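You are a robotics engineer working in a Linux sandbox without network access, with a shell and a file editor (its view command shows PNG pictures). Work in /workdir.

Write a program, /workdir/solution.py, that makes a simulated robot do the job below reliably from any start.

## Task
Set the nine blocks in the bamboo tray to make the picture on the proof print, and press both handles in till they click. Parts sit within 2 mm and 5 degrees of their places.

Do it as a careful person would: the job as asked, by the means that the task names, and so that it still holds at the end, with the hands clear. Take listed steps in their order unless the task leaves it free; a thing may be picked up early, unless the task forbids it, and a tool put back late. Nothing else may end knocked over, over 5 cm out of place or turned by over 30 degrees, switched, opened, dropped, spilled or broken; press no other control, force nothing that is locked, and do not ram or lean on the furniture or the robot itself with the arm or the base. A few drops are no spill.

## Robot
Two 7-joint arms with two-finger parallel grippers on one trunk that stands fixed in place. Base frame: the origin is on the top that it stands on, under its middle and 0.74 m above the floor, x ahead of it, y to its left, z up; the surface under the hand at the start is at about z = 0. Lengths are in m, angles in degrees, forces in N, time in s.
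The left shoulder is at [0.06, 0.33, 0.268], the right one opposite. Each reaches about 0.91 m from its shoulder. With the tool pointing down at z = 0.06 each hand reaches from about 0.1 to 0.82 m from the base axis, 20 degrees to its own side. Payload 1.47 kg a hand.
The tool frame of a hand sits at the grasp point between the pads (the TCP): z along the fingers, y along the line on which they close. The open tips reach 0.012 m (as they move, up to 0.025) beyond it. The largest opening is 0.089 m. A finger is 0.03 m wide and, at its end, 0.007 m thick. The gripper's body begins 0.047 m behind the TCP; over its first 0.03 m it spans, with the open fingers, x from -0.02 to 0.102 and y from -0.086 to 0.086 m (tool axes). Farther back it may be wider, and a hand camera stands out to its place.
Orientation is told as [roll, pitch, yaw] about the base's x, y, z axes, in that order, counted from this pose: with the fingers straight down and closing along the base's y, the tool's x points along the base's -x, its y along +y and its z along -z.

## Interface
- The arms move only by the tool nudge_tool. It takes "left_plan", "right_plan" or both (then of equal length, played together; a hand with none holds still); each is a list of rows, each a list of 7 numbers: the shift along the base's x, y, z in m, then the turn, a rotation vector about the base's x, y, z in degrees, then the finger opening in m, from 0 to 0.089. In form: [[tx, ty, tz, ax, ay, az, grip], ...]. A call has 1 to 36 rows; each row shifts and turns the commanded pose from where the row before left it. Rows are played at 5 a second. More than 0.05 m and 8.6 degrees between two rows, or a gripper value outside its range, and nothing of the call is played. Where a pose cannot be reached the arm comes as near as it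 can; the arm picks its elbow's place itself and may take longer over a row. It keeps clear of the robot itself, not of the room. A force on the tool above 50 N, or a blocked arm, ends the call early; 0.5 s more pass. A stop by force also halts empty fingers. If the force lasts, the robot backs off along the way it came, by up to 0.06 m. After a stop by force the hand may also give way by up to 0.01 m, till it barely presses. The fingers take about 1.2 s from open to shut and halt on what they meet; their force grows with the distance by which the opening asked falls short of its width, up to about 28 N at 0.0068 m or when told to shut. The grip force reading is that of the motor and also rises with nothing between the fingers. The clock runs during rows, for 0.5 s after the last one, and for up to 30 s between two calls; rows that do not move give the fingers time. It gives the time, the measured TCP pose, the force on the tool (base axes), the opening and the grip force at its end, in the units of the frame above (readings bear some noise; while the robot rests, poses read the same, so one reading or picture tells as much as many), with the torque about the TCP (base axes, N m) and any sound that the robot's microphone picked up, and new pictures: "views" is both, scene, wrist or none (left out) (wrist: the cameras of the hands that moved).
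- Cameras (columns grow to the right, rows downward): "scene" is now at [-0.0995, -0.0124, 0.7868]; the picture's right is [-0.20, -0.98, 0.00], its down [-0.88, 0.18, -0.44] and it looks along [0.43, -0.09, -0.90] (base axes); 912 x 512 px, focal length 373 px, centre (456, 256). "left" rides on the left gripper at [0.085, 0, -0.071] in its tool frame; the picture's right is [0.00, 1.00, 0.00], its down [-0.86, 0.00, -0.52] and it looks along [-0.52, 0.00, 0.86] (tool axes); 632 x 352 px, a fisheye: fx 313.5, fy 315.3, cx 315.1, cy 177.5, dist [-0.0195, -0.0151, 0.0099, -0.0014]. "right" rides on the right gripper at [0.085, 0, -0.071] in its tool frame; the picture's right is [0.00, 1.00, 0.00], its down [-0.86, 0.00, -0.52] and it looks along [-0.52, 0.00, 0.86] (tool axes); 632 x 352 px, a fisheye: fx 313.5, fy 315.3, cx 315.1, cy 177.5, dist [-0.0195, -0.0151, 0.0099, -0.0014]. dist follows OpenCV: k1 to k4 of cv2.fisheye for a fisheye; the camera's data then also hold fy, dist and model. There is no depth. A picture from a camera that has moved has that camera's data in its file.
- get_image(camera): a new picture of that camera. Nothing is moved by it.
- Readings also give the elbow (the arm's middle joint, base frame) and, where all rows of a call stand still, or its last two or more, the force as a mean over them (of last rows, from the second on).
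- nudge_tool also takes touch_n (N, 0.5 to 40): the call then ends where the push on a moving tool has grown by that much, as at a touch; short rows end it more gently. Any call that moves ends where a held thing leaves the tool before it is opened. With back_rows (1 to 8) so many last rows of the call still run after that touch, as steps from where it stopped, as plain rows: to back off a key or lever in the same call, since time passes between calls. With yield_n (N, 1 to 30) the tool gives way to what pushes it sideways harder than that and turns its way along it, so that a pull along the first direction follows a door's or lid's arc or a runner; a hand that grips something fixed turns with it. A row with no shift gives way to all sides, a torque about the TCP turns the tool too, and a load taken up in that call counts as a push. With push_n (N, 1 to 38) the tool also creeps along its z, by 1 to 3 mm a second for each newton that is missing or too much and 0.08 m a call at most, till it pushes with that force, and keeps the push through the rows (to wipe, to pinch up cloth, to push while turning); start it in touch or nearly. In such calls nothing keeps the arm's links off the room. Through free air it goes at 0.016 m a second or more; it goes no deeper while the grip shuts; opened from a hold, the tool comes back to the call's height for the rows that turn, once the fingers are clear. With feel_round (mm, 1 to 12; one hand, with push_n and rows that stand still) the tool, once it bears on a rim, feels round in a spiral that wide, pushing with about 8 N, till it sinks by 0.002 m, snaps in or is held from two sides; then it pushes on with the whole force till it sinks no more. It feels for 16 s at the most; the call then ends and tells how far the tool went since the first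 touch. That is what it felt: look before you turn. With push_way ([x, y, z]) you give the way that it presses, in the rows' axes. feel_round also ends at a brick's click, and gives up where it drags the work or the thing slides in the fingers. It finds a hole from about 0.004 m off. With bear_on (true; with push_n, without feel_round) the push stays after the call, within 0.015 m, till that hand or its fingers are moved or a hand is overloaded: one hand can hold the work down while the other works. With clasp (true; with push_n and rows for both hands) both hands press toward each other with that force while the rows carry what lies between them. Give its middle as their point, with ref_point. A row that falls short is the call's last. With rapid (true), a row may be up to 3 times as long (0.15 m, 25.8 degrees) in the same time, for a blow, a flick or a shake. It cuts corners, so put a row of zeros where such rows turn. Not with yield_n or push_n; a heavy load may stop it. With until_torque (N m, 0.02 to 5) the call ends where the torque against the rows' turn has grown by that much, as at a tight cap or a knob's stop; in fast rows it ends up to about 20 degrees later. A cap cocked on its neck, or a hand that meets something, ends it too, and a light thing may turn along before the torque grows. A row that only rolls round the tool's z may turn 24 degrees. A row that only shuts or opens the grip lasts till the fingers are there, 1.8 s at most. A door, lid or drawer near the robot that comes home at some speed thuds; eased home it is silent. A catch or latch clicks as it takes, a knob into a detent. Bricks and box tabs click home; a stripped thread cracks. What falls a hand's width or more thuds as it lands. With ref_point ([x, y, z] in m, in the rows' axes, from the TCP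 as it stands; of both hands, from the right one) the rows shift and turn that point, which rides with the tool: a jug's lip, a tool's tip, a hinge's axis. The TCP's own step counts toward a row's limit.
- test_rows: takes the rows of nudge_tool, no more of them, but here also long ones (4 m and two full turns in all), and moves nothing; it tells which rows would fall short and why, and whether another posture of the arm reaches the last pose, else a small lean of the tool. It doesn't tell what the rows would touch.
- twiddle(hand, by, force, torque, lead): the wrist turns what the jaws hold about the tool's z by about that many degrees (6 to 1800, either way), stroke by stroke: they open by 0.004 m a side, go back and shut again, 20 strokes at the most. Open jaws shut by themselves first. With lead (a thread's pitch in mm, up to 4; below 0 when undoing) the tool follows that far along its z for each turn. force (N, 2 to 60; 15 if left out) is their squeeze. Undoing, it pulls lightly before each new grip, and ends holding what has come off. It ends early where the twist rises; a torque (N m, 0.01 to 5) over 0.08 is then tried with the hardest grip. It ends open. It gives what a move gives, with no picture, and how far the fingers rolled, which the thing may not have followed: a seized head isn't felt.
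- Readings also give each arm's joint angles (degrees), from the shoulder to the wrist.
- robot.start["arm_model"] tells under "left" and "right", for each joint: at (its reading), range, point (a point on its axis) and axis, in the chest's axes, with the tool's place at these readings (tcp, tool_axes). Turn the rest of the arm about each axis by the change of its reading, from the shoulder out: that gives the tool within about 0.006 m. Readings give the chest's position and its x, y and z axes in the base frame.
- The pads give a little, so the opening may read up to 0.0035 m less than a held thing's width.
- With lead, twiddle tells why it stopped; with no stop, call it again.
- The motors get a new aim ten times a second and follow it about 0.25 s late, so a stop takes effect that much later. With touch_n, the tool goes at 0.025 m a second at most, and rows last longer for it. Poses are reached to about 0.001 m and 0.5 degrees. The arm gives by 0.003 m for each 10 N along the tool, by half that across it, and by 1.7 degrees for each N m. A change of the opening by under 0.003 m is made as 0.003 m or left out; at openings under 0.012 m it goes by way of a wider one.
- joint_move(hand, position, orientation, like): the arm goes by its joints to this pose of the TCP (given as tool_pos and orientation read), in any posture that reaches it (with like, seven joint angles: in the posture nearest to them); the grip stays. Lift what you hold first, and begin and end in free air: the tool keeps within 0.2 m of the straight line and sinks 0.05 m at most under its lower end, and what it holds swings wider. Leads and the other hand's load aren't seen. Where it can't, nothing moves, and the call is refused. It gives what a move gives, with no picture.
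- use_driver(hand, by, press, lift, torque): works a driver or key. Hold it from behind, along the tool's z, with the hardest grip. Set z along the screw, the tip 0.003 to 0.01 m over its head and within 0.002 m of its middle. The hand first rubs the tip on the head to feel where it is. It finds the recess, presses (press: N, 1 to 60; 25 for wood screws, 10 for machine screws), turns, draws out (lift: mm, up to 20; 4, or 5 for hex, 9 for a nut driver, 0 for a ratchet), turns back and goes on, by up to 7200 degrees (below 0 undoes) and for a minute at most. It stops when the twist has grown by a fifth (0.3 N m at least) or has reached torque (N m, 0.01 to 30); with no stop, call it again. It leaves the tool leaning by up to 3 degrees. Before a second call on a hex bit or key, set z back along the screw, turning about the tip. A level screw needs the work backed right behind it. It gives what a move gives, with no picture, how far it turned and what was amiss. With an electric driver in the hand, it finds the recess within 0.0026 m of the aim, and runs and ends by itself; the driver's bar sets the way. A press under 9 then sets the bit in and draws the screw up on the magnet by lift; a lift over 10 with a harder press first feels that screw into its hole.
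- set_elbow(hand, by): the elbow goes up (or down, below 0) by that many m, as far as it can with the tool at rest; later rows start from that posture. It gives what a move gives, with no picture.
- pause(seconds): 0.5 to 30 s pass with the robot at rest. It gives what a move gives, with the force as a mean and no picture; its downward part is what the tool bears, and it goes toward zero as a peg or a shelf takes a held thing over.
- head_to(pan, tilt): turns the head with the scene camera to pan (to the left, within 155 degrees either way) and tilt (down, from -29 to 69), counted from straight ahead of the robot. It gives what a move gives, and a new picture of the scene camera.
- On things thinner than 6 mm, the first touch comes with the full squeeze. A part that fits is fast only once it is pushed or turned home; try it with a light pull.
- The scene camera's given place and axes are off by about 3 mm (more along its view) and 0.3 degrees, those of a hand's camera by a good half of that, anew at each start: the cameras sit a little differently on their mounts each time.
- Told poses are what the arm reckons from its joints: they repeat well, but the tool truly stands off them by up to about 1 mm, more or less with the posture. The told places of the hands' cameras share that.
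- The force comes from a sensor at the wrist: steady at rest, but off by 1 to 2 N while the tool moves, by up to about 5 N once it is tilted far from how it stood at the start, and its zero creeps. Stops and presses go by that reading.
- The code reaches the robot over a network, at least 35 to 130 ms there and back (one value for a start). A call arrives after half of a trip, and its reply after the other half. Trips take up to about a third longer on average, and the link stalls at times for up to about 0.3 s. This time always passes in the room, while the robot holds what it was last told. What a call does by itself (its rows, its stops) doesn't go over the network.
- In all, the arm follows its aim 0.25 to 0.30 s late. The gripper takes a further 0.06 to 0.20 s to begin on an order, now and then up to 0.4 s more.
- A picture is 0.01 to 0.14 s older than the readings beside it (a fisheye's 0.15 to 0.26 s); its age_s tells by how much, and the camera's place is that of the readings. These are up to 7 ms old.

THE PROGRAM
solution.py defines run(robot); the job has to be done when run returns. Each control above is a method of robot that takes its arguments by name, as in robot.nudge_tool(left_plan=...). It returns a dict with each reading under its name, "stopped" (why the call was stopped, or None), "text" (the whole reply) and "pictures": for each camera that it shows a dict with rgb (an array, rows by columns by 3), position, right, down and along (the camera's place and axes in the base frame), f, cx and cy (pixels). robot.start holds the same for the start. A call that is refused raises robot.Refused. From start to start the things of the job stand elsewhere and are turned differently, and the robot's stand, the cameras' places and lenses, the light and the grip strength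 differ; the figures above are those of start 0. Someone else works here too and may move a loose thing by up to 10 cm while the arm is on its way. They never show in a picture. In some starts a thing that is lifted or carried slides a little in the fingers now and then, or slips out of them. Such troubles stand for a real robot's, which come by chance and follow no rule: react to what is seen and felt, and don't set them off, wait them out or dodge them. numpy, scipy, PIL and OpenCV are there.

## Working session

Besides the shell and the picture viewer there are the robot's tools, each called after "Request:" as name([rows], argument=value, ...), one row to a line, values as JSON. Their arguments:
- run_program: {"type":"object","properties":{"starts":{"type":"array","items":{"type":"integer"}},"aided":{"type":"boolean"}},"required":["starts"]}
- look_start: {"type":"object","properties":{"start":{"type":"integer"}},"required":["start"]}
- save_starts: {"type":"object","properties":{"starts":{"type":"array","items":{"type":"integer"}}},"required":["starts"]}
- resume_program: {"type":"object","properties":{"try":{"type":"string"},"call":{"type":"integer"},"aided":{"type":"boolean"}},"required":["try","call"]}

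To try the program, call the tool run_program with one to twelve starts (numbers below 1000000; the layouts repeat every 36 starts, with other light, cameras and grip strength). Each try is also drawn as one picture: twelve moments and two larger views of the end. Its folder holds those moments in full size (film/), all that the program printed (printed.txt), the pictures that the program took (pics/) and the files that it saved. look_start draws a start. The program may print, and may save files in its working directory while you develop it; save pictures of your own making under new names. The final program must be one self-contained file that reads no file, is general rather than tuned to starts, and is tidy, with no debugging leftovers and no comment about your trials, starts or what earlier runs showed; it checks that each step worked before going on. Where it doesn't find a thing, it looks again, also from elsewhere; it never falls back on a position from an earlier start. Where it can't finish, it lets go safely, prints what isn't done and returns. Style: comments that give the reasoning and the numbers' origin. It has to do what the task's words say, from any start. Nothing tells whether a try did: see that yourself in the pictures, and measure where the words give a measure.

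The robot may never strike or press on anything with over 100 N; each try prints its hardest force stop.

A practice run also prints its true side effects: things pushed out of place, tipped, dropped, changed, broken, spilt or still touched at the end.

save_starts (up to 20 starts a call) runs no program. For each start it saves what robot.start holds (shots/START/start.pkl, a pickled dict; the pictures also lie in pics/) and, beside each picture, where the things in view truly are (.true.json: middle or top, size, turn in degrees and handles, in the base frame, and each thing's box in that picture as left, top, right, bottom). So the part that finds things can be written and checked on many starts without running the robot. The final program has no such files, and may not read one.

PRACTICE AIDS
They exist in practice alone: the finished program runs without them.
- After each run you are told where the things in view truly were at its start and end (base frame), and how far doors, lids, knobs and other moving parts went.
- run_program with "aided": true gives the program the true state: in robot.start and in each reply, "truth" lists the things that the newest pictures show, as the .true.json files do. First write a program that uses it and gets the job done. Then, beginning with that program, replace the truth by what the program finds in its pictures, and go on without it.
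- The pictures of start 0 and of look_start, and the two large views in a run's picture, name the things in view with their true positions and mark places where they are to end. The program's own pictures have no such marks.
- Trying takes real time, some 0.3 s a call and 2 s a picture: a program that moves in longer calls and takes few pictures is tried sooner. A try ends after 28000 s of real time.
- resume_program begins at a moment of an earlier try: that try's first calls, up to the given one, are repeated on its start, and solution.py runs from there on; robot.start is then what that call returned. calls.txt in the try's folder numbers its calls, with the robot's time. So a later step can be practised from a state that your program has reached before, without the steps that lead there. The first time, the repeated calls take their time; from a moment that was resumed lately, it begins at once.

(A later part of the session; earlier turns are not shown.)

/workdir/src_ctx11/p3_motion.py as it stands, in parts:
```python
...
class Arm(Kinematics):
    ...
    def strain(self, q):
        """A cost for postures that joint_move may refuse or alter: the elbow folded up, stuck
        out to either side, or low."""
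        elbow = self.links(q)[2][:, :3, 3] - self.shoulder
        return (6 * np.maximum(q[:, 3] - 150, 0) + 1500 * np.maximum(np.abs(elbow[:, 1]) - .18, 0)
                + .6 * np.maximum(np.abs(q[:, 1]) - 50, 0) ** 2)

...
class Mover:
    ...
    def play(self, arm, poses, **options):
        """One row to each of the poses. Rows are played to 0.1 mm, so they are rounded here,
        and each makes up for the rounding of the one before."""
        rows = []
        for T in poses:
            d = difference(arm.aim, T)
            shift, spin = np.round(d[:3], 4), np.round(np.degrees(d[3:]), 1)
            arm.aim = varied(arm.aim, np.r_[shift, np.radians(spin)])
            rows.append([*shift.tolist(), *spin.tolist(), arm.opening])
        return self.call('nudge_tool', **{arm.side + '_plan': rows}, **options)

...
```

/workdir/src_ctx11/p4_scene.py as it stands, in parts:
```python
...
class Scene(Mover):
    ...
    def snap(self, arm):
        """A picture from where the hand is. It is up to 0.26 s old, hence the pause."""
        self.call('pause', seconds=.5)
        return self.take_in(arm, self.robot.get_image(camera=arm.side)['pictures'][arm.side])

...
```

View /workdir/runs/042_start151/film.png

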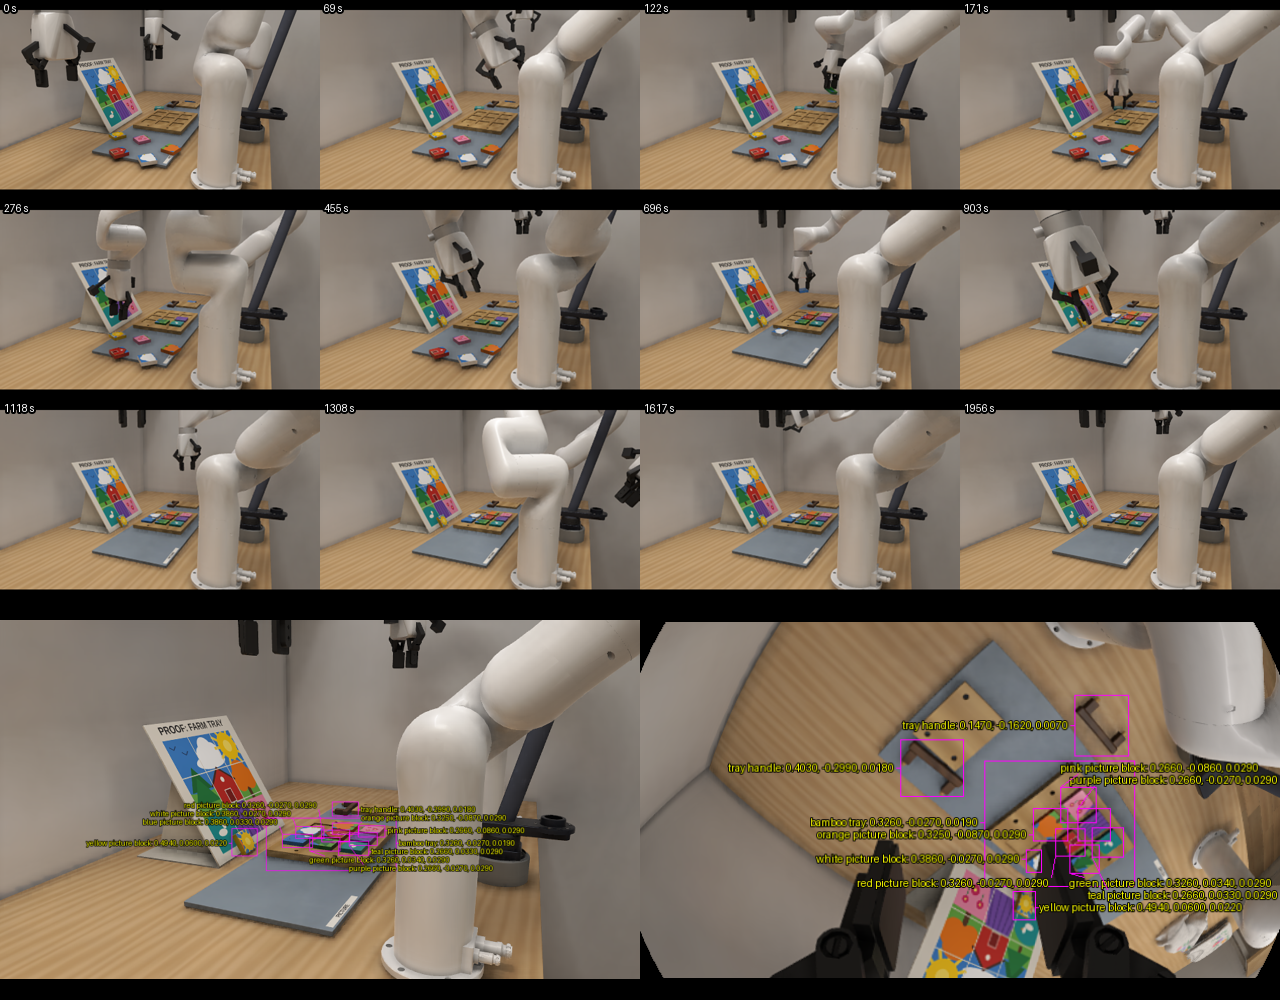

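```bash
cd /workdir; cat src/p2_vision.py | sed -n 1,430p
```

```text
# ------------------------------------------------------------------------------------------
# Pictures
# ------------------------------------------------------------------------------------------
CELL = .002                  # m a pixel in the top views that are searched
WOOD = np.array([.21, -.30])             # the table's log(red / green) and log(blue / green)
BRIGHTER = np.ones(3) / np.sqrt(3)
FAR = .0016                  # m a pixel: a block is then 29 pixels wide, the least that tells it;
SHARP = .0012                # and a part that doesn't show within this is not there


def chroma(rgb):
    """log(red / green) and log(blue / green), so shade drops out. The 8 calms dark pixels."""
    return np.log((rgb[..., ::2] + 8) / (rgb[..., 1:2] + 8))


def ramp(value, low, high):
    """0 at low and 1 at high: a soft threshold."""
    return np.clip((value - low) / (high - low), 0, 1).astype(np.float32)


def vividness(rgb):
    """0 for the colours of board, walls, table and tray, which lie on one line of chroma from
    bluish grey to bamboo; 1 for paint that is well off that line."""
    return ramp(np.linalg.norm(off_line(chroma(rgb), (-.08, .12), (.28, -.52)), axis=-1), .09, .22)


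def off_line(points, a, b):
    way = np.subtract(b, a)
    return points - a - np.clip((points - a) @ way / (way @ way), 0, 1)[..., None] * way


def brownness(rgb):
    """1 for the handles' red brown, which lies a little to the red side of that line."""
    red, blue = chroma(rgb).transpose(2, 0, 1)
    off = red + .7 * blue
    return ramp(off, .03, .11) * ramp(off, .40, .30) * ramp(red, .05, .12)


def blurred(image, sigma):
    return cv2.GaussianBlur(image, (0, 0), sigma)


def white_balance(rgb):
    """Gains that give the table, the commonest colour near WOOD, its usual colour."""
    rgb = blurred(np.float32(rgb), 1)[::3, ::3]
    colours, wood = chroma(rgb[rgb[..., 1] > 50]), WOOD
    for radius in (.15, .1, .06, .04, .04):
        near = colours[np.linalg.norm(colours - wood, axis=1) < radius]
        wood = np.median(near, 0) if len(near) else wood
    return np.exp(np.insert(WOOD - wood, 1, 0))


class View:
    """A picture from a hand's fisheye camera, with the parts of the robot that block its sight."""

    def __init__(self, picture, gains=(1, 1, 1), offset=(0, 0, 0), blocked=Solids()):
        self.rgb = blurred(picture['rgb'] * np.float32(gains), .6)
        axes = np.transpose([picture[name] for name in ('right', 'down', 'along')])
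        self.pose = pose(picture['position'], axes) @ pose(offset)
        self.blocked = blocked
        self.focal = np.float32([picture['f'], picture['fy']])
        # OpenCV counts from a pixel's middle, the camera's data from its corner.
        self.centre = np.float32([picture['cx'], picture['cy']]) - .5
        self.bend = np.float32([*picture['dist'][::-1], 1])

    @property
    def eye(self):
        return self.pose[:3, 3]

    def changed(self, **attributes):
        view = copy.copy(self)
        vars(view).pop('handles_alone', None)
        vars(view).update(attributes)
        return view

    def handles_alone(self):
        """This view with red brown black and all else white; shadows don't show in it. The
        nearer it is, the more of the grain can be blurred away."""
        calm = blurred(self.rgb, np.clip(.21 / self.eye[2], .7, 1.4))
        return self.changed(rgb=np.dstack([255 * (1 - blurred(brownness(calm), .8))] * 3))

    def project(self, points):
        """Column and row of each point, by the model of cv2.fisheye."""
        c = np.float32((points - self.eye) @ self.pose[:3, :3])
        radius = np.hypot(c[..., 0], c[..., 1]) + np.float32(1e-9)
        angle = np.arctan2(radius, c[..., 2])
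        stretch = angle * np.polyval(self.bend, np.minimum(angle, 1.5) ** 2) / radius
        return self.centre + self.focal * stretch[..., None] * c[..., :2]

    def frames(self, points):
        """Which points lie in the picture, whose corners outside the image circle are black."""
        uv, size = self.project(points), np.array(self.rgb.shape[1::-1])
        return ((uv > 3) & (uv < size - 4)).all(-1) & (
            np.linalg.norm(uv - self.centre, axis=-1) < size[0] / 2 - 6)

    def sees(self, points, others=Solids()):
        return self.frames(points) & ~(self.blocked + others).hide(self.eye, points)

    def sample(self, points, image=None):
        """The image's values at points (rows, columns, 3)."""
        image = self.rgb if image is None else image
        return cv2.remap(image, self.project(points), None, cv2.INTER_LINEAR)

    def pixel(self, points):
        """The size of a pixel, in m, at the distance of the points."""
        return np.linalg.norm(points - self.eye, axis=-1) / self.focal[0]

    def blur(self, point):
        """The length of a pixel on a level face at that point."""
        return self.pixel(point) / max(unit(self.eye - point)[2], .1)

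    def at_height(self, point, z):
        """The point at height z that is seen in line with the given one."""
        return self.eye + (point - self.eye) * (z - self.eye[2]) / (point[2] - self.eye[2])


class TopView:
    """A view redrawn on a level plane: rows run along y, columns along x."""

    def __init__(self, view, z, others):
        reach = np.clip(2.2 * view.eye[2], .35, .5)         # beyond that the view is too slanted
        steps = np.arange(-reach, reach, CELL)
        self.points = np.dstack([*np.meshgrid(view.eye[0] + steps, view.eye[1] + steps),
                                 np.full((len(steps),) * 2, z)])
        coarse = self.points[2::4, 2::4]
        seen = view.sees(coarse.reshape(-1, 3), others).reshape(coarse.shape[:2])
        seen &= np.linalg.norm(coarse[..., :2] - view.eye[:2], axis=-1) < reach
        seen = cv2.resize(np.uint8(seen), (len(steps),) * 2, interpolation=cv2.INTER_NEAREST)
        x, y, w, h = cv2.boundingRect(seen) if seen.any() else (0, 0, 8, 8)
        self.points, self.seen = self.points[y:y + h, x:x + w], seen[y:y + h, x:x + w]
        smooth = blurred(view.rgb, .4 * CELL * view.focal[0] / view.eye[2])
        self.rgb = view.sample(self.points, smooth)

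    def relative_light(self):
        """Brightness as a share of what is usual within some 6 cm."""
        light = self.rgb.mean(-1)
        usual = np.median(light[self.seen > 0]) if self.seen.any() else 1
        light = np.where(self.seen, light, usual)
        return light / cv2.medianBlur(np.uint8(np.clip(light, 1, 255)), 61)

    def edge_field(self):
        """Edges as vectors of twice their angle, so that their sign doesn't matter. Their
        length levels off for steps over a tenth, which wood grain doesn't reach."""
        gy, gx = np.gradient(np.log(self.rgb + 8), axis=(0, 1))
        field = np.dstack([(gx ** 2 - gy ** 2).sum(-1), (2 * gx * gy).sum(-1)])
        return blurred(field / ((gx ** 2 + gy ** 2).sum(-1, keepdims=True) + .06 ** 2), 1.2)

    def peaks(self, feature, stencil, yaws, count, spacing):
        """The level poses at which a stencil matches a feature image best, with their scores.
        stencil(yaw) gives a square image."""
        inner = cv2.erode(self.seen, np.ones((3, 3)))
        feature = np.float32(np.atleast_3d(feature) * inner[..., None])
        feature = cv2.copyMakeBorder(feature, *[len(stencil(0)) // 2] * 4, cv2.BORDER_CONSTANT)
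        scores = np.array([cv2.matchTemplate(feature, np.float32(stencil(yaw)), cv2.TM_CCORR)
                           for yaw in yaws])
        best, which = scores.max(0), scores.argmax(0)
        found = []
        for _ in range(count):
            _, score, _, (column, row) = cv2.minMaxLoc(best)
            found.append((score, flat(*self.points[row, column], yaws[which[row, column]])))
            cv2.circle(best, (column, row), int(spacing / CELL), 0, -1)
        return found


def stencil_points(reach, yaw):
    """The cells of a square stencil, in the frame of a thing that is turned by yaw."""
    steps = np.arange(-int(reach / CELL), int(reach / CELL) + 1) * CELL
    x, y = np.meshgrid(steps, steps)
    return apply(turn(Z, -yaw), np.dstack([x, y, 0 * x]))


def contrast_stencil(inside, around):
    return inside / inside.sum() - around / around.sum()


# ------------------------------------------------------------------------------------------
# Things, and how their edges are fitted to pictures
# ------------------------------------------------------------------------------------------
SIDES = X, Y, -X, -Y


def marks(points, facing, across, step=(0, 0, 0), beyond=(0, 0, 0)):
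    """Points on edges, as (n, 5, 3): the point; the normal of its face; the way across the edge
    within that face; the colour step that way (zero if not known); and the normal of the face
    beyond, where the edge is a box's."""
    return np.stack(np.broadcast_arrays(points, facing, across, step, beyond), 1).astype(float)


def along_edge(middle, way, half, spacing):
    """Points along an edge, short of its ends, where other edges would disturb them."""
    half -= min(.003, half / 3)
    return middle + np.linspace(-half, half, int(2 * half / spacing) + 2)[:, None] * way


def level_edge(middle, across, half, spacing):
    return along_edge(middle, np.cross(across, Z), half, spacing)


def box_marks(middle, half, spacing, step=(0, 0, 0)):
    found = []
    for facing, across in itertools.product(np.vstack([np.eye(3), -np.eye(3)]), repeat=2):
        way = np.cross(facing, across)
        if way.any():
            points = along_edge(middle + (facing + across) * half, way, np.abs(way) @ half, spacing)
            found.append(marks(points, facing, across, step, across))
    return np.vstack(found)


def hole_marks(x):
    outward = np.array([apply(turn(Z, angle), X) for angle in range(0, 360, 30)])
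    return np.vstack([marks(middle + HOLE_R * outward, Z, outward, BRIGHTER)
                      for middle in lattice((-x, x), (-HOLE_Y, HOLE_Y), [0])])


class Thing:
    """boxes and marks are in the thing's own frame; pose is None until it is found. Each kind
    has guesses, which searches a view for it, and check, which fits one pose and returns it
    with its quality (0 to 1) and the share of the thing that is in sight."""
    rounding = 0.            # the radius of its edges
    heart = np.zeros(3)      # the middle of its bulk
    sure, kept = .65, .6     # the quality that counts as a find, and as seen again where it was

    def __init__(self, name, boxes, edge_marks):
        self.name, self.boxes, self.marks = name, boxes, edge_marks
        self.pose = self.seen_in = self.in_hand = None
        self.seat = None             # its pose in the tray's frame, once it sits there
        self.missing = True          # not yet found, or not where it was last seen
        self.blur = np.inf           # that of the view which the pose is from
        self.outline = dots(np.vstack([
            apply(at, lattice(*(np.linspace(-h, h, min(int(h / .005), 10) + 2) for h in half)))
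            for at, half in boxes]))

    def solids(self, grown=0., T=None):
        return Solids(moved_boxes(self.pose if T is None else T,
                                  [(at, half + grown) for at, half in self.boxes]))

    def settled(self, T, view, supports, most=None):
        """One picture gives distance less well than direction: so slide the thing along the
        line of sight to the lowest place that its supports allow. That is by 14 pixels' worth
        at most, about what an error of 2 pixels in a block's width makes in its distance."""
        most = most or 14 * view.pixel(T[:3, 3])
        poses = np.array([pose(view.at_height(T[:3, 3], z), T[:3, :3])
                          for z in T[2, 3] + np.arange(-most, most, .0005)])
        lowest = np.argmax(supports.headroom(apply(poses, self.outline[:, :3])) > -.0003)
        return poses[lowest] if lowest else T

    def showing(self, T, eye):
        """The marks that face the eye. Where a box shows the face beyond as a mere sliver,
        its two edges can't be told apart, and only the outer one is kept."""
        to_eye = unit(apply(inv(T), eye) - self.marks[:, 0])
        facing, beyond = (self.marks[:, 1] * to_eye).sum(1), (self.marks[:, 4] * to_eye).sum(1)
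        inner = np.where(beyond > 0, np.minimum(facing, beyond) > .25, facing > .15)
        return np.where(beyond < 0, facing > 0, inner)

    def sightlines(self, T, view, chosen):
        """The marks' points, and the directions across and along them as the view sees them."""
        points = apply(T, chosen[:, 0])
        facing, across = (chosen[:, k] @ T[:3, :3].T for k in (1, 2))
        way = np.cross(facing, across)
        side = unit(np.cross(points - view.eye, way))
        side *= np.sign((side * across).sum(1, keepdims=True))
        return points + self.rounding * side, side, way

    def visible(self, T, view, others):
        """The marks that are in sight with 2 pixels to either side, and how many face the eye."""
        chosen = self.marks[self.showing(T, view.eye)]
        points, side, _ = self.sightlines(T, view, chosen)
        beside = 2 * side * view.pixel(points)[:, None]
        in_sight = view.sees(points + beside, others) & view.sees(points - beside, others)
        return chosen[in_sight], len(chosen)

    def edge_offsets(self, T, view, chosen, reach):
        """How many pixels off each mark the picture's edge lies, and how strong it is (its
        step per pixel as a share of the brightness). Near edges are favoured."""
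        points, side, way = self.sightlines(T, view, chosen)
        pixel = view.pixel(points)[:, None, None]
        steps = np.arange(-reach - 2, reach + 3)
        across = points[:, None] + pixel * steps[:, None] * side[:, None]
        colours = sum(view.sample(across + k * pixel * way[:, None]) for k in (-1.5, 0, 1.5))
        change = (colours[:, 2:] - colours[:, :-2]) / 2 / (colours.mean((1, 2), keepdims=True) + 60)
        step = chosen[:, None, 3]
        strength = np.where(step.any(-1), (change * step).sum(-1), np.linalg.norm(change, axis=-1))
        before, here, after = strength[:, :-2], strength[:, 1:-1], strength[:, 2:]
        crest = (here >= before) & (here > after) & (here > 0)
        best = np.argmax(crest * np.sqrt(np.abs(here)) * np.exp(-(steps[2:-2] / reach) ** 2), 1)
        each = np.arange(len(best))
        before, here, after, crest = (a[each, best] for a in (before, here, after, crest))
        offset = best - reach + (after - before) / (2 * np.maximum(2 * here - before - after, 1e-9))
        return np.where(crest, offset, 0), crest * here, points, side / pixel[:, 0]

    def fit(self, T, views, others, spread, reach=.005, axes=np.eye(3)):
        """Move T until the marks lie on the pictures' edges: least squares in which far edges
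        count little, with a search that narrows from reach to 2 pixels. spread is how far T may
        be off, along (m) and about (degrees) the axes. Returns the pose, the share of the
        visible marks that found their edge, and the share of the marks that are visible."""
        start = T
        prior = np.kron(np.eye(2), axes).T / np.r_[spread[:3], np.radians(spread[3:])][:, None]
        for k, share in enumerate((1, 1, .7, .5, .35, .25, 0, 0, 0)):
            if k % 3 == 0:
                chosen = [self.visible(T, view, others) for view in views]
                count = sum(len(found) for found, _ in chosen)
                if count < 12:
                    return start, 0., 0.
            rows, offsets, weights, scales = [], [], [], []
            for view, (found, _) in zip(views, chosen):
                if len(found):
                    pixel = np.median(view.pixel(apply(T, found[:, 0])))
                    pixels = int(np.clip(share * reach / pixel, 2, 16))
                    offset, strength, points, side = self.edge_offsets(T, view, found, pixels)
                    rows.append(np.c_[side, np.cross(points - T[:3, 3], side)])
                    offsets.append(offset)
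                    weights.append(ramp(strength, .02, .08))
                    scales.append(np.full(len(found), .3 * pixels))
            J, offset, weight, scale = (np.concatenate(a) for a in (rows, offsets, weights, scales))
            x = np.zeros(6)
            for _ in range(3):
                w = weight / (1 + ((offset - J @ x) / scale) ** 2) ** 2 / (1 + scale ** 2)
                x = np.linalg.solve((J.T * w) @ J + prior.T @ prior,
                                    (J.T * w) @ offset + prior.T @ prior @ difference(T, start))
            T = varied(T, x)
        found = ramp(weight, 0, .5) * np.exp(-((offset - J @ x) / 1.2) ** 2)
        return T, found.mean(), count / sum(facing for _, facing in chosen)

    def fit_held(self, T, views, others, tool, reach=.003):
        """Between the pads it can slide, and swing about the line on which they close."""
        return self.fit(T, views, others, (.005, .002, .002, .3, 5, .5), reach, tool[:3, :3])[:2]


def best_fit(fits):
    """Of (pose, quality, ...), the one with the highest quality."""
    return max(fits, key=lambda fit: fit[1])


def mount_error(view, tool):
    """How far a camera sits off its told place, in its own axes. The open fingers show it:
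    they are at a known place, and their outline is black on anything else."""
    edges = [((-.0141, .0444, -.006), Z, .016, -Y, -X), ((0, .0444, .0111), X, .012, -Y, Z),
             ((.0146, .0522, .003), Z, .007, X, Y), ((.0146, .0530, -.017), Z, .009, X, Y)]
    one = np.vstack([marks(along_edge(np.array(middle), way, half, .001), facing, across, BRIGHTER)
                     for middle, way, half, facing, across in edges])
    mirror = np.array([[1, -1, 1]] * 3 + [[1, 1, 1]] * 2)
    fingers = Thing('fingers', finger_boxes(OPEN), np.vstack([one, one * mirror]))
    outline = view.changed(rgb=np.minimum(view.rgb.max(-1, keepdims=True), 110).repeat(3, -1))
    T, support, _ = fingers.fit(tool, [outline], Solids(), (.003, .003, .003, .01, .01, .01), .006)
    return (tool - T)[:3, 3] @ view.pose[:3, :3] * (support > .6)


class Plate(Thing):
    """The tray or the board: it lies about level at a known height, and is known by its
    outline, its holes and its log(blue / green)."""

    def __init__(self, name, boxes, edge_marks, height, lookalikes, blue):
        super().__init__(name, boxes, edge_marks)
        self.height, self.lookalikes, self.blue = height, lookalikes, blue
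        self.own_marks = edge_marks
        self.cargo = []              # the boxes of what sits in it, in its own frame

    def fill(self, parts):
        """What sits in it hides some edges and shows others: a pocket's near rim stands out
        against a block's side."""
        self.cargo = [box for part in parts for box in part.solids(.0015, part.seat).boxes]
        filled = [part.seat[:3, 3] * (1, 1, 0) for part in parts if isinstance(part, Block)]
        self.marks = np.vstack([self.own_marks] + [
            marks(level_edge(middle + POCKET * outward, outward, POCKET, .01), Z, outward,
                  beyond=outward) for middle in filled for outward in SIDES])

    def showing(self, T, eye):
        beside = self.marks[:, 0] + .0012 * self.marks[:, 4]
        return super().showing(T, eye) & ~Solids(self.cargo).hide(apply(inv(T), eye), beside)

    def stencil(self, yaw):
        """Its upper edges within 0.16 m of its frame, as in TopView.edge_field."""
        points, facing, across = (self.marks[:, k] @ turn(Z, yaw)[:3, :3].T for k in range(3))
        rim = int(.16 / CELL)
        cells = np.round(points[:, :2] / CELL).astype(int) + rim
        upper = (facing[:, 2] > .5) | (across[:, 2] > .5)
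        upper &= ((cells >= 0) & (cells <= 2 * rim)).all(1)
        nx, ny, _ = (facing + across)[upper].T
        stencil = np.zeros((2 * rim + 1, 2 * rim + 1, 2))
        stencil[cells[upper, 1], cells[upper, 0]] = np.c_[nx ** 2 - ny ** 2, 2 * nx * ny]
        return stencil

    def guesses(self, view, top):
        """The best matches of its edges, and for the very best the poses that look much alike."""
        found = [pose(view.at_height(T[:3, 3], self.height), T[:3, :3])
                 for _, T in top.peaks(top.edge_field(), self.stencil, range(0, 360, 4), 3, .03)]
        return found + [found[0] @ change for change in self.lookalikes]

    def check(self, T, view, others, supports, reach):
        """Height and tilt are left a little free: they take up the camera's errors, too. A poor
        fit is tried again from round about, as a pocket's upper edge can pass for its lower one."""
        fits = []
        for shift in (0 * X, *SIDES):
            rough, _, _ = self.fit(T @ pose(.004 * shift), [view], others,
                                   (.02, .02, .0005, .3, .3, 5), reach)
            fits.append(self.fit(rough, [view], others, (.01, .01, .002, 1.2, 1.2, 3), .003))
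            if fits[-1][1] > .75 or fits[0][1] < .25:
                break
        T, support, shown = best_fit(fits)
        at, half = self.boxes[-1]
        points = apply(T @ at, lattice(*[np.linspace(-.9, .9, 31)] * 2, [1]) * half)
        points = points[view.sees(points, others + Solids(moved_boxes(T, self.cargo)))]
        if len(points) < 10 or shown < .1 or abs(T[2, 3] - self.height) > .008:
            return T, 0., shown
        coloured = np.mean(np.abs(chroma(view.sample(points[None]))[..., 1] - self.blue) < .2)
        return T, support * ramp(coloured, .2, .4), shown


def make_tray():
    """The pockets' walls are darker than the faces over and under them. Of the tray's outline
    only the top face's counts: the lower edges can't be told from their shadow."""
    walls = [marks(level_edge(middle - POCKET * inward + (up - 1) * POCKET_DEPTH / 2 * Z,
                              inward, POCKET, .007), inward, up * Z, BRIGHTER)
             for middle in lattice(*[(-PITCH, 0, PITCH)] * 2, [0])
             for inward in SIDES for up in (-1, 1)]
    rim = [marks(level_edge(TRAY * outward, outward, TRAY @ np.abs(np.cross(outward, Z)), .007),
                 Z, outward) for outward in SIDES]
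    return Plate('tray', [(pose(-TRAY[2] * Z), TRAY)],
                 np.vstack([*walls, *rim, hole_marks(HOLE_X)]), TRAY_TOP,
                 lookalikes=[pose(PITCH * way) for way in SIDES], blue=-.40)


def make_board():
    parts = [(-HOLDER[2] * Z, HOLDER), (np.array([-HOLDER_AT, 0, BOARD[2] - HOLDER_TOP]), BOARD)]
    edges = [box_marks(*part, .007) for part in parts]
    return Plate('board', [(pose(middle), half) for middle, half in parts],
                 np.vstack([hole_marks(HOLDER_HOLE_X), *edges]), HOLDER_TOP,
                 lookalikes=[turn(Z, angle) for angle in (90, 180, 270)], blue=.06)
```

```bash
cd /workdir; cat src/p2_vision.py | sed -n 430,724p
```

```text
class Print(Thing):
    """The proof print: nine tiles, with white lines 2 mm wide between them and a white margin."""

    def __init__(self):
        lines = [marks(level_edge(at * across, across, 1.5 * TILE, .008), Z, across, BRIGHTER)
                 for across in SIDES for at in (-TILE / 2 - .001, TILE / 2 - .001, 1.5 * TILE)]
        # The box takes in the stand, which reaches 0.17 m behind the card's face.
        box = pose((0, CARD_ABOVE, -.085)), np.array([CARD, CARD, .085])
        super().__init__('print', [box], np.vstack(lines))

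    def guesses(self, view, top):
        """It stands ahead of the robot and faces it: try those places for paint within a margin."""
        paint = blurred(vividness(view.rgb), 2) - .5
        inner = lattice(*[np.linspace(-1.35, 1.35, 6) * TILE] * 2, [0])
        margin = np.vstack([level_edge(1.62 * TILE * across, across, 1.5 * TILE, .04)
                            for across in SIDES])
        places = lattice(np.arange(.3, .85, .01), np.arange(-.6, .6, .01), [PRINT_HEIGHT])
        found = []
        for yaw in range(-130, -49, 8):
            R = turn(Z, yaw) @ turn(X, PRINT_SLOPE)
            score = sum(sign * view.sample(places[:, None] + apply(R, points), paint).mean(1)
                        for sign, points in ((1, inner), (-1, margin)))
            found.append((score.max(), shifted(R, places[score.argmax()])))
        return [T for _, T in sorted(found, key=lambda entry: -entry[0])[:3]]

    def check(self, T, view, others, supports, reach):
        T, support, shown = self.fit(T, [view], others, (.02, .02, .002, .5, .5, 8), 2 * reach)
        return T, support * ramp(shown, .15, .3), shown


def face_points(count, half):
    """A grid on a square, in rows from its top; the outer 5 % are left out, as the print's
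    lines cover them."""
    steps = ((np.arange(count) + .5) / count * 2 - 1) * .95 * half
    return np.dstack([*np.meshgrid(steps, -steps), np.zeros((count, count))])


def shifts(most, count):
    steps = np.linspace(-most, most, count)
    return np.array([pose(shift) for shift in lattice(steps, steps, [0])])


def signature(faces):
    """Unit vectors that say what faces (..., n, n, 3) look like. Half is their layout of hue,
    which glare leaves alone; half is their pattern, less smooth waves of white light."""
    n = faces.shape[-2]
    waves = unit(np.cos(np.pi * np.outer(range(n // 4), np.arange(n) + .5) / n))
    waves = np.float32(np.kron(waves, waves))
    colours = np.swapaxes(faces.reshape(*faces.shape[:-3], n * n, 3), -1, -2)
    hue = colours - colours.mean(-2, keepdims=True)
    pattern = colours - colours.mean(-1, keepdims=True)
    pattern = pattern - (pattern.mean(-2, keepdims=True) @ waves.T) @ waves
    halves = [unit(part.reshape(*faces.shape[:-3], -1)) for part in (hue, pattern)]
    return np.concatenate(halves, -1) * .5 ** .5


def drawing_marks(tile):
    """Some 60 marks on the edges within a tile's drawing, as they lie on its block."""
    gy, gx = np.gradient(blurred(tile, 1.), axis=(0, 1))
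    angle = np.arctan2(2 * (gx * gy).sum(-1), (gx ** 2 - gy ** 2).sum(-1)) / 2
    dx, dy = np.cos(angle), np.sin(angle)
    step = gx * dx[..., None] + gy * dy[..., None]
    strength = np.linalg.norm(step, axis=-1)
    x, y = np.meshgrid(*[np.arange(len(tile))] * 2)
    behind, ahead = (cv2.remap(strength, *np.float32([x + s * dx, y + s * dy]), cv2.INTER_LINEAR)
                     for s in (-1, 1))
    crest = (strength > np.maximum(behind, ahead)) & (strength > .06 * tile.mean())
    crest[:3] = crest[-3:] = crest[:, :3] = crest[:, -3:] = False
    found = marks(face_points(len(tile), FACE)[crest] + BLOCK[2] * Z, Z,
                  np.dstack([dx, -dy, 0 * dx])[crest], unit(step[crest]))
    return found[::len(found) // 60 + 1]


BLOCK_MARKS = box_marks(0 * Z, BLOCK - .0004, .003)      # its edges are slightly rounded
BLOCK_SPREAD = .01, .01, .006, 10, 10                    # it may lie on an edge of something


class Block(Thing):
    """One block, known by its tile of the print."""
    COARSE, FINE = 10, 24    # pixels across its face, for the search and for the check
    width, depth = 2 * BLOCK[0], POCKET_DEPTH
    release = .052           # 3 mm a side, and the 7 mm of a finger, fit the 14 mm between blocks

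    def __init__(self, row, column, tile):
        tile = np.float32(tile)
        super().__init__(f'block in row {row + 1}, column {column + 1}', [(pose(), BLOCK)],
                         np.vstack([BLOCK_MARKS, drawing_marks(tile)]))
        self.seats = [pose(((column - 1) * PITCH, (1 - row) * PITCH, BLOCK[2] - POCKET_DEPTH))]
        self.looks = {}
        for n in (self.COARSE, self.FINE):
            small = cv2.resize(blurred(tile, .35 * len(tile) / n), (n, n))
            # A block that is turned left by quarter turns shows its tile turned that way.
            self.looks[n] = signature(np.array([np.rot90(small, k) for k in range(4)]))

    @staticmethod
    def faces(view, poses, n):
        """What the view shows where the faces of blocks at these poses would be."""
        points = apply(poses, face_points(n, FACE).reshape(-1, 3) + BLOCK[2] * Z)
        image = blurred(view.rgb, .3 * 2 * BLOCK[0] / n / view.pixel(poses[0, :3, 3]))
        return signature(view.sample(points, image).reshape(-1, n, n, 3))

    def likeness(self, view, poses):
        """For each pose: how like this block the view is there, turned by 0 to 3 quarters."""
        return self.faces(view, poses, self.FINE) @ self.looks[self.FINE].T

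    def shows_at(self, T, view):
        """Is it there, to 1.5 mm, and the right way round?"""
        likeness = self.likeness(view, T @ shifts(.0015, 3)).max(0)
        return likeness.argmax() == 0 and likeness[0] > .75

    def check(self, T, view, others, supports, reach):
        """A round drawing looks much the same turned and shifted. So every quarter turn that
        comes near the best is fitted, each from its own best shift."""
        trials = T @ shifts(.0045, 7)
        rough, fits = self.likeness(view, trials), []
        for quarter in np.flatnonzero(rough.max(0) >= max(rough.max() - .12, min(rough.max(), .7))):
            T = trials[rough[:, quarter].argmax()] @ turn(Z, 90 * quarter)
            T, support, shown = self.fit(T, [view], others, (*BLOCK_SPREAD, 10), reach)
            likeness = self.likeness(view, T[None])[0]
            upright = likeness.argmax() == 0 and tilt(T[:3, 2]) < 70
            fits.append((T, min(support + .3, ramp(likeness[0], .45, 1)) * upright, shown))
        T, quality, shown = best_fit(fits)
        return self.settled(T, view, supports), quality * ramp(shown, .4, .7), shown

    def fit_held(self, T, views, others, tool):
        """It may have slid farther than edges are looked for, so its face is matched first."""
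        in_hand = inv(tool) @ T
        slides = lattice(np.linspace(-.0075, .0075, 11), [0], np.linspace(-.003, .009, 7),
                         [0], (-.2, -.1, 0, .1, .2), [0])
        trials = np.array([tool @ varied(in_hand, slide) for slide in slides])
        fit, matched = super().fit_held, trials[self.likeness(views[0], trials)[:, 0].argmax()]
        return best_fit(fit(start, views, others, tool) for start in (T, matched))


class Back(Thing):
    """Any block that has fallen on its face: a plain square. Its frame has +z on that back."""
    width, release, seats = Block.width, Block.release, []
    sure, kept = .82, .77    # higher, as it has no drawing to be known by

    def __init__(self):
        super().__init__('block that lies face down', [(pose(), BLOCK)], BLOCK_MARKS)

    @staticmethod
    def plainness(T, view, half):
        """1 if that square is painted or white, unlike an empty pocket, and has no step of
        colour in it, as every tile has; glare is smooth."""
        face = view.sample(apply(T, face_points(14, half) + BLOCK[2] * Z),
                           blurred(view.rgb, .001 / view.pixel(T[:3, 3])))
        step = max(np.abs(np.diff(face, 2, axis)).max() for axis in (0, 1))
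        painted = np.maximum(vividness(face), ramp(chroma(face)[..., 1], -.2, -.1)).mean()
        return ramp(step / (face.max(-1).mean() + 20), .2, .1) * ramp(painted, .5, .9)

    def guesses(self, view, patches):
        return [T @ turn(Z, yaw) for T in patches if self.plainness(T, view, .012) > .5
                for yaw in range(0, 90, 15)]

    def check(self, T, view, others, supports, reach):
        for share in (1.5, 1):
            T, support, shown = self.fit(T, [view], others, (*BLOCK_SPREAD, 15), share * reach)
        clear = tilt(T[:3, 2]) < 40 and view.blur(T[:3, 3]) < FAR
        quality = support * self.plainness(T, view, .02) * ramp(shown, .4, .7) * clear
        return self.settled(T, view, supports), quality, shown

    def fit_held(self, T, views, others, tool):
        """The other hand's camera sees it, and the two arms' errors add up to some 4 mm."""
        fit = super().fit_held
        return best_fit(fit(T @ shift, views, others, tool) for shift in shifts(.004, 3))


def painted_patches(view, top, block, supports):
    """Level poses of blocks, at the patches of their size that are painted or white."""
    paint = np.maximum(vividness(top.rgb), ramp(top.relative_light(), 1.2, 1.4))
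    radius = np.linalg.norm(stencil_points(.044, 0), axis=-1)
    stencil = contrast_stencil(radius < BLOCK[0], (radius > .034) & (radius < .044))
    return [block.settled(at @ pose(-BLOCK[2] * Z), view, supports, .03)
            for score, at in top.peaks(paint, lambda yaw: stencil, [0], 14, .035) if score > .15]


def block_guesses(view, patches, blocks):
    """Poses at which each of the blocks may be: the patches are matched with its tile at all
    turns, level and tipped as much as with one side on the board's edge."""
    tips = [pose()] + [turn(axis, 16) for axis in SIDES]
    trials = np.array([[pose(BLOCK[2] * Z) @ shift @ tip @ turn(Z, yaw) @ pose(-BLOCK[2] * Z)
                        for shift in shifts(.009, 7) for yaw in range(0, 90, 10)] for tip in tips])
    found = {block: [] for block in blocks}
    for at in patches:
        faces = Block.faces(view, at @ trials.reshape(-1, 4, 4), Block.COARSE)
        for block in blocks:
            likeness = (faces @ block.looks[Block.COARSE].T).reshape(len(tips), -1)
            for tip, best in enumerate(likeness.argmax(1)):
                T = at @ trials[tip, best // 4] @ turn(Z, 90 * (best % 4))
                if likeness[tip, best] > .65:
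                    found[block].append((likeness[tip, best], T))
    return {block: [T for _, T in sorted(found[block], key=lambda entry: -entry[0])[:5]]
            for block in blocks}


class Handle(Thing):
    """A dark brown bar on two posts; its light pegs hardly stand out from wood."""
    rounding, heart = .0015, BAR_AT
    sure, kept = .5, .36     # lower, as its quality is a product of two shares
    width, depth, release = 2 * BAR[0], PEG_LENGTH, .028

    def __init__(self, number):
        brown = [(BAR_AT, BAR)] + [(np.array([0, y, POST_Z]), POST) for y in (-HOLE_Y, HOLE_Y)]
        pegs = [((0, y, HANDLE_FOOT + PEG_LENGTH / 2), np.array([PEG_R, PEG_R, PEG_LENGTH / 2]))
                for y in (-HOLE_Y, HOLE_Y)]
        edges = [box_marks(middle, half - self.rounding, .003, BRIGHTER) for middle, half in brown]
        super().__init__(f'handle {number}', [(pose(at), half) for at, half in brown + pegs],
                         np.vstack(edges))
        self.seats = [flat(x, 0, POST[2] - POST_Z, yaw)
                      for x in (-HOLE_X, HOLE_X) for yaw in (0, 180)]

    def showing(self, T, eye):
        """Only its outline shows: edges with the face beyond turned away, and no part behind."""
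        eye = apply(inv(T), eye)
        points, facing, across, _, beyond = self.marks.transpose(1, 0, 2)
        ray = unit(points - eye)
        side = unit(facing * np.abs((across * ray).sum(1, keepdims=True))
                    + across * np.abs((facing * ray).sum(1, keepdims=True)))
        past = points + (self.rounding + .0015) * side
        return (((facing * ray).sum(1) < 0) & ((beyond * ray).sum(1) > 0)
                & ~Solids(self.boxes[:3]).hide(eye, eye + 2 * (past - eye)))

    def guesses(self, view, top):
        """Brown bars, each taken as a handle's at all the ways in which it can lie or stand."""
        def stencil(yaw):
            x, y, _ = np.abs(stencil_points(.070, yaw)).transpose(2, 0, 1)
            between_posts = (np.abs(x - .021) < .005) & (y < .028)
            past_ends = (x < .01) & (np.abs(y - .065) < .004)
            return contrast_stencil((x < BAR[0]) & (y < BAR[1]), between_posts | past_ends)

        brown, found = brownness(blurred(top.rgb, .7)), []
        for score, at in top.peaks(brown, stencil, range(0, 180, 6), 4, .025):
            for roll in (90, -90, 0, 180) * (score > .25):
                T = pose(R=at[:3, :3]) @ turn(Y, roll) @ pose(-BAR_AT)
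                height = BOARD[2] - apply(T, self.outline[:, :3])[:, 2].min()
                found.append(shifted(T, view.at_height(at[:3, 3], height)))
        return found

    def overlap(self, T, view, others):
        """How well the brown in the picture fills this outline and stays within it (0 to 1)."""
        ray = unit(T[:3, 3] - view.eye)
        across = unit(np.cross(ray, T[:3, 1]))
        grid = lattice(np.arange(-.04, .04, .002), np.arange(-.07, .07, .002))
        points = T[:3, 3] + grid @ [across, np.cross(across, ray)]
        points = points[view.sees(points, others)]
        inside, near, within = (
            Solids(self.solids(grown, T).boxes[:3]).hide(view.eye, 2 * points - view.eye)
            for grown in (-.001, .003, .02))
        if not inside.any():
            return 0.
        brown = ramp(view.handles_alone.sample(points[None])[0, :, 0], 200, 130)
        return brown[inside].sum() / (inside.sum() + brown[within & ~near].sum())

    def rested(self, T, view, supports):
        """Its outline tells little of how it is tipped. But it either stands straight, or lies
        with its weight as low as what is under it allows."""
        along = unit(T[:3, 1] * [1, 1, 0])
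        bar = pose(apply(T, BAR_AT), np.c_[np.cross(along, Z), along, Z])
        roll = 90 * round(np.degrees(np.arctan2(T[:3, 2] @ bar[:3, 0], T[2, 2])) / 90)
        tips = lattice(range(-14, 15, 2), range(-30, 31, 3) if abs(roll) == 90 else [0])
        turns = Rotation.from_euler('XY', tips + (0, roll), degrees=True).as_matrix()
        poses = bar @ stacked(0, turns) @ pose(-BAR_AT)
        sinks = supports.headroom(apply(poses, self.outline[:, :3]))
        weight_at = apply(poses, [.6 * BAR_AT])[:, 0, 2] - sinks
        return self.settled(poses[weight_at.argmin()], view, supports, .03)

    def support_at(self, T, views, others):
        return self.fit(T, views, others, (.0003, .0003, .0003, .3, .3, .3), .0015)[1]

    def fit_held(self, T, views, others, tool):
        """It may have swung about the finger tips, so its brown is looked for at several angles."""
        fit, tips = super().fit_held, tool @ pose(.018 * Z)
        brown = [view.handles_alone for view in views]
        starts = [T] + [fit(tips @ turn(Y, swing) @ inv(tips) @ T, brown, others, tool, .008)[0]
                        for swing in (0, 6, -6, 12, -12)]
        return max((fit(start, views, others, tool, .002) for start in starts),
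                   key=lambda found: found[1] * self.overlap(found[0], views[0], others))

    def check(self, T, view, others, supports, reach):
        T = self.settled(T, view, supports, .03)
        for share, tipped in ((2, 10), (1, 1)):
            spread = .01, .01, .001, tipped, tipped, 15
            T, _, _ = self.fit(T, [view.handles_alone], others, spread, share * reach)
            T = self.rested(T, view, supports)
        T, support, shown = self.fit(T, [view], others, (.003, .003, .0005, .5, .5, 5), .0015)
        # Seen from an end, one that stands looks just like one on its back, which is far rarer.
        likely = .8 if tilt(T[:3, 2]) > 150 else 1
        # Close up, its edges fade into its own shadow; but then its brown tells all the better.
        overlap = self.overlap(T, view, others)
        support = max(support, .6 * ramp(overlap, .75, .95))
        return T, likely * overlap * support * ramp(shown, .4, .7), shown
```

```bash
cd /workdir; awk '$2>330 && $2<470' runs/042_start151/calls.txt | tr '\n' ';' | sed 's/nudge_tool/n/g; s/joint_move/J/g; s/get_image/IMG/g; s/ s / /g'; echo; ls runs/042_start151/pics/*.png | xargs -n1 basename | sort -n | tr '\n' ' ' | sed 's/.png//g' | cut -c1-1500; cat runs/042_start151/pics/012_left.json | head -c 700
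```

```text
202 336.9 J;203 338.3 J;204 340.1 J;205 341.3 pause;206 341.3 IMG;207 346.4 J;208 347.6 pause;209 347.8 IMG;210 352.3 J;211 353.4 pause;212 353.5 IMG;213 357.0 J;214 359.3 J;215 361.2 J;216 362.3 pause;217 362.4 IMG;218 367.5 J;219 368.6 pause;220 368.7 IMG;221 372.1 J;222 374.5 J;223 375.6 pause;224 375.7 IMG;225 388.9 J;226 390.4 J;227 391.9 J;228 393.7 J;229 395.5 J;230 396.6 pause;231 396.6 IMG;232 399.5 J;233 401.2 J;234 403.1 J;235 404.9 J;236 406.8 J;237 407.9 pause;238 408.0 IMG;239 431.9 J;240 433.9 J;241 435.1 J;242 437.3 J;243 438.9 J;244 440.0 pause;245 440.1 IMG;246 443.7 J;247 445.1 J;248 447.1 J;249 448.5 J;250 449.6 pause;251 449.7 IMG;252 453.7 J;253 455.2 J;254 456.3 pause;255 456.4 IMG;256 460.7 J;257 462.7 J;258 464.1 n;259 465.2 pause;260 465.4 IMG;261 468.4 n;262 469.5 pause;263 469.6 IMG;
000_left 000_right 000_scene 008_right 012_right 016_right 020_right 024_right 029_left 033_left 036_left 043_right 046_right 056_right 064_right 067_right 079_right 087_right 095_right 106_right 113_right 116_right 133_right 141_right 151_right 161_left 165_left 176_left 183_left 193_left 201_left 204_left 216_left 219_left 223_left 226_left 229_left 236_right 242_left 245_left 248_left 254_right 257_right 261_left 269_left 276_right 284_right 290_right 295_left 300_left 303_left 313_left 320_left 329_left 336_left 339_left 344_left 347_left 361_left 369_left 378_left 385_left 388_left 399_left 406_left 416_left 424_left 427_left 439_left 448_right 451_right 462_right 469_right 478_right 484_right 487_right 495_right 502_right 512_right 516_right 519_right 522_right 525_right 528_right 532_right 535_right 538_right 541_right 547_left 552_right 558_left 561_left 564_left 569_right 572_right 575_right 580_left 584_left 592_right 598_right 602_right 605_right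 609_right 612_right 618_left 623_right 628_left 631_left 634_left 638_right 643_right 646_right 650_left 657_left 661_left 671_right 676_right 679_right 682_right 686_right 689_right 692_right 695_right 698_right 701_right 705_right 708_right 711_right 714_right 717_right 720_right 725_left 731_right 736_left 739_left 742_left 746_right 749_right 752_right 757_left 764_left 772_left 777_right 780_right 783_right 786_right 789_right 794_left 800_right 805_left 808_left 811_left 815_right 818_right 821_right 825_left 828_lefcat: runs/042_start151/pics/012_left.json: No such file or directory
```

```bash
cd /workdir; awk '$2>270 && $2<340' runs/042_start151/calls.txt | tr '\n' ';' | sed 's/nudge_tool/n/g; s/joint_move/J/g; s/get_image/IMG/g; s/ s / /g'; echo; cat runs/042_start151/pics/201_left.json | head -c 600; cat > sheet.py <<'E'
import sys, cv2, numpy as np, glob
d, out, cols, scale = sys.argv[1], sys.argv[2], int(sys.argv[3]), float(sys.argv[4])
ims = []
for n in sys.argv[5:]:
    f = glob.glob(f'{d}/pics/{int(n):03d}_*.png')[0]
    im = cv2.resize(cv2.imread(f), None, fx=scale, fy=scale); cv2.putText(im, f.split('/')[-1], (5, 15), 0, .5, (0, 255, 255), 1); ims.append(im)
while len(ims) % cols: ims.append(0 * ims[0])
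cv2.imwrite(out, np.vstack([np.hstack(ims[i:i + cols]) for i in range(0, len(ims), cols)]))
E
python3 sheet.py runs/042_start151 s.png 3 .8 193 201 204 216 219 223 226 229 236 242 245 248
```

```text
166 275.8 n;167 277.0 n;168 278.1 pause;169 278.1 IMG;170 279.9 n;171 281.1 pause;172 281.1 IMG;173 282.3 n;174 284.5 n;175 285.9 n;176 287.2 n;177 288.8 n;178 291.1 J;179 292.4 J;180 293.3 J;181 295.1 J;182 296.2 pause;183 296.3 IMG;184 300.8 J;185 301.9 pause;186 302.0 IMG;187 305.6 J;188 306.7 pause;189 306.8 IMG;190 311.3 J;191 312.4 pause;192 312.4 IMG;193 318.5 J;194 319.6 pause;195 319.7 IMG;196 323.9 J;197 325.6 J;198 327.2 J;199 328.6 J;200 329.8 pause;201 329.8 IMG;202 336.9 J;203 338.3 J;
{"position": [0.4574, 0.2723, 0.1809], "right": [0.8926, -0.4493, 0.037], "down": [-0.41, -0.7748, 0.4812], "along": [-0.1876, -0.4448, -0.8758], "f": 313.5, "cx": 315.1, "cy": 177.5, "fy": 315.3, "dist": [-0.0195, -0.0151, 0.0099, -0.0014], "model": "fisheye", "age_s": 0.188}
```

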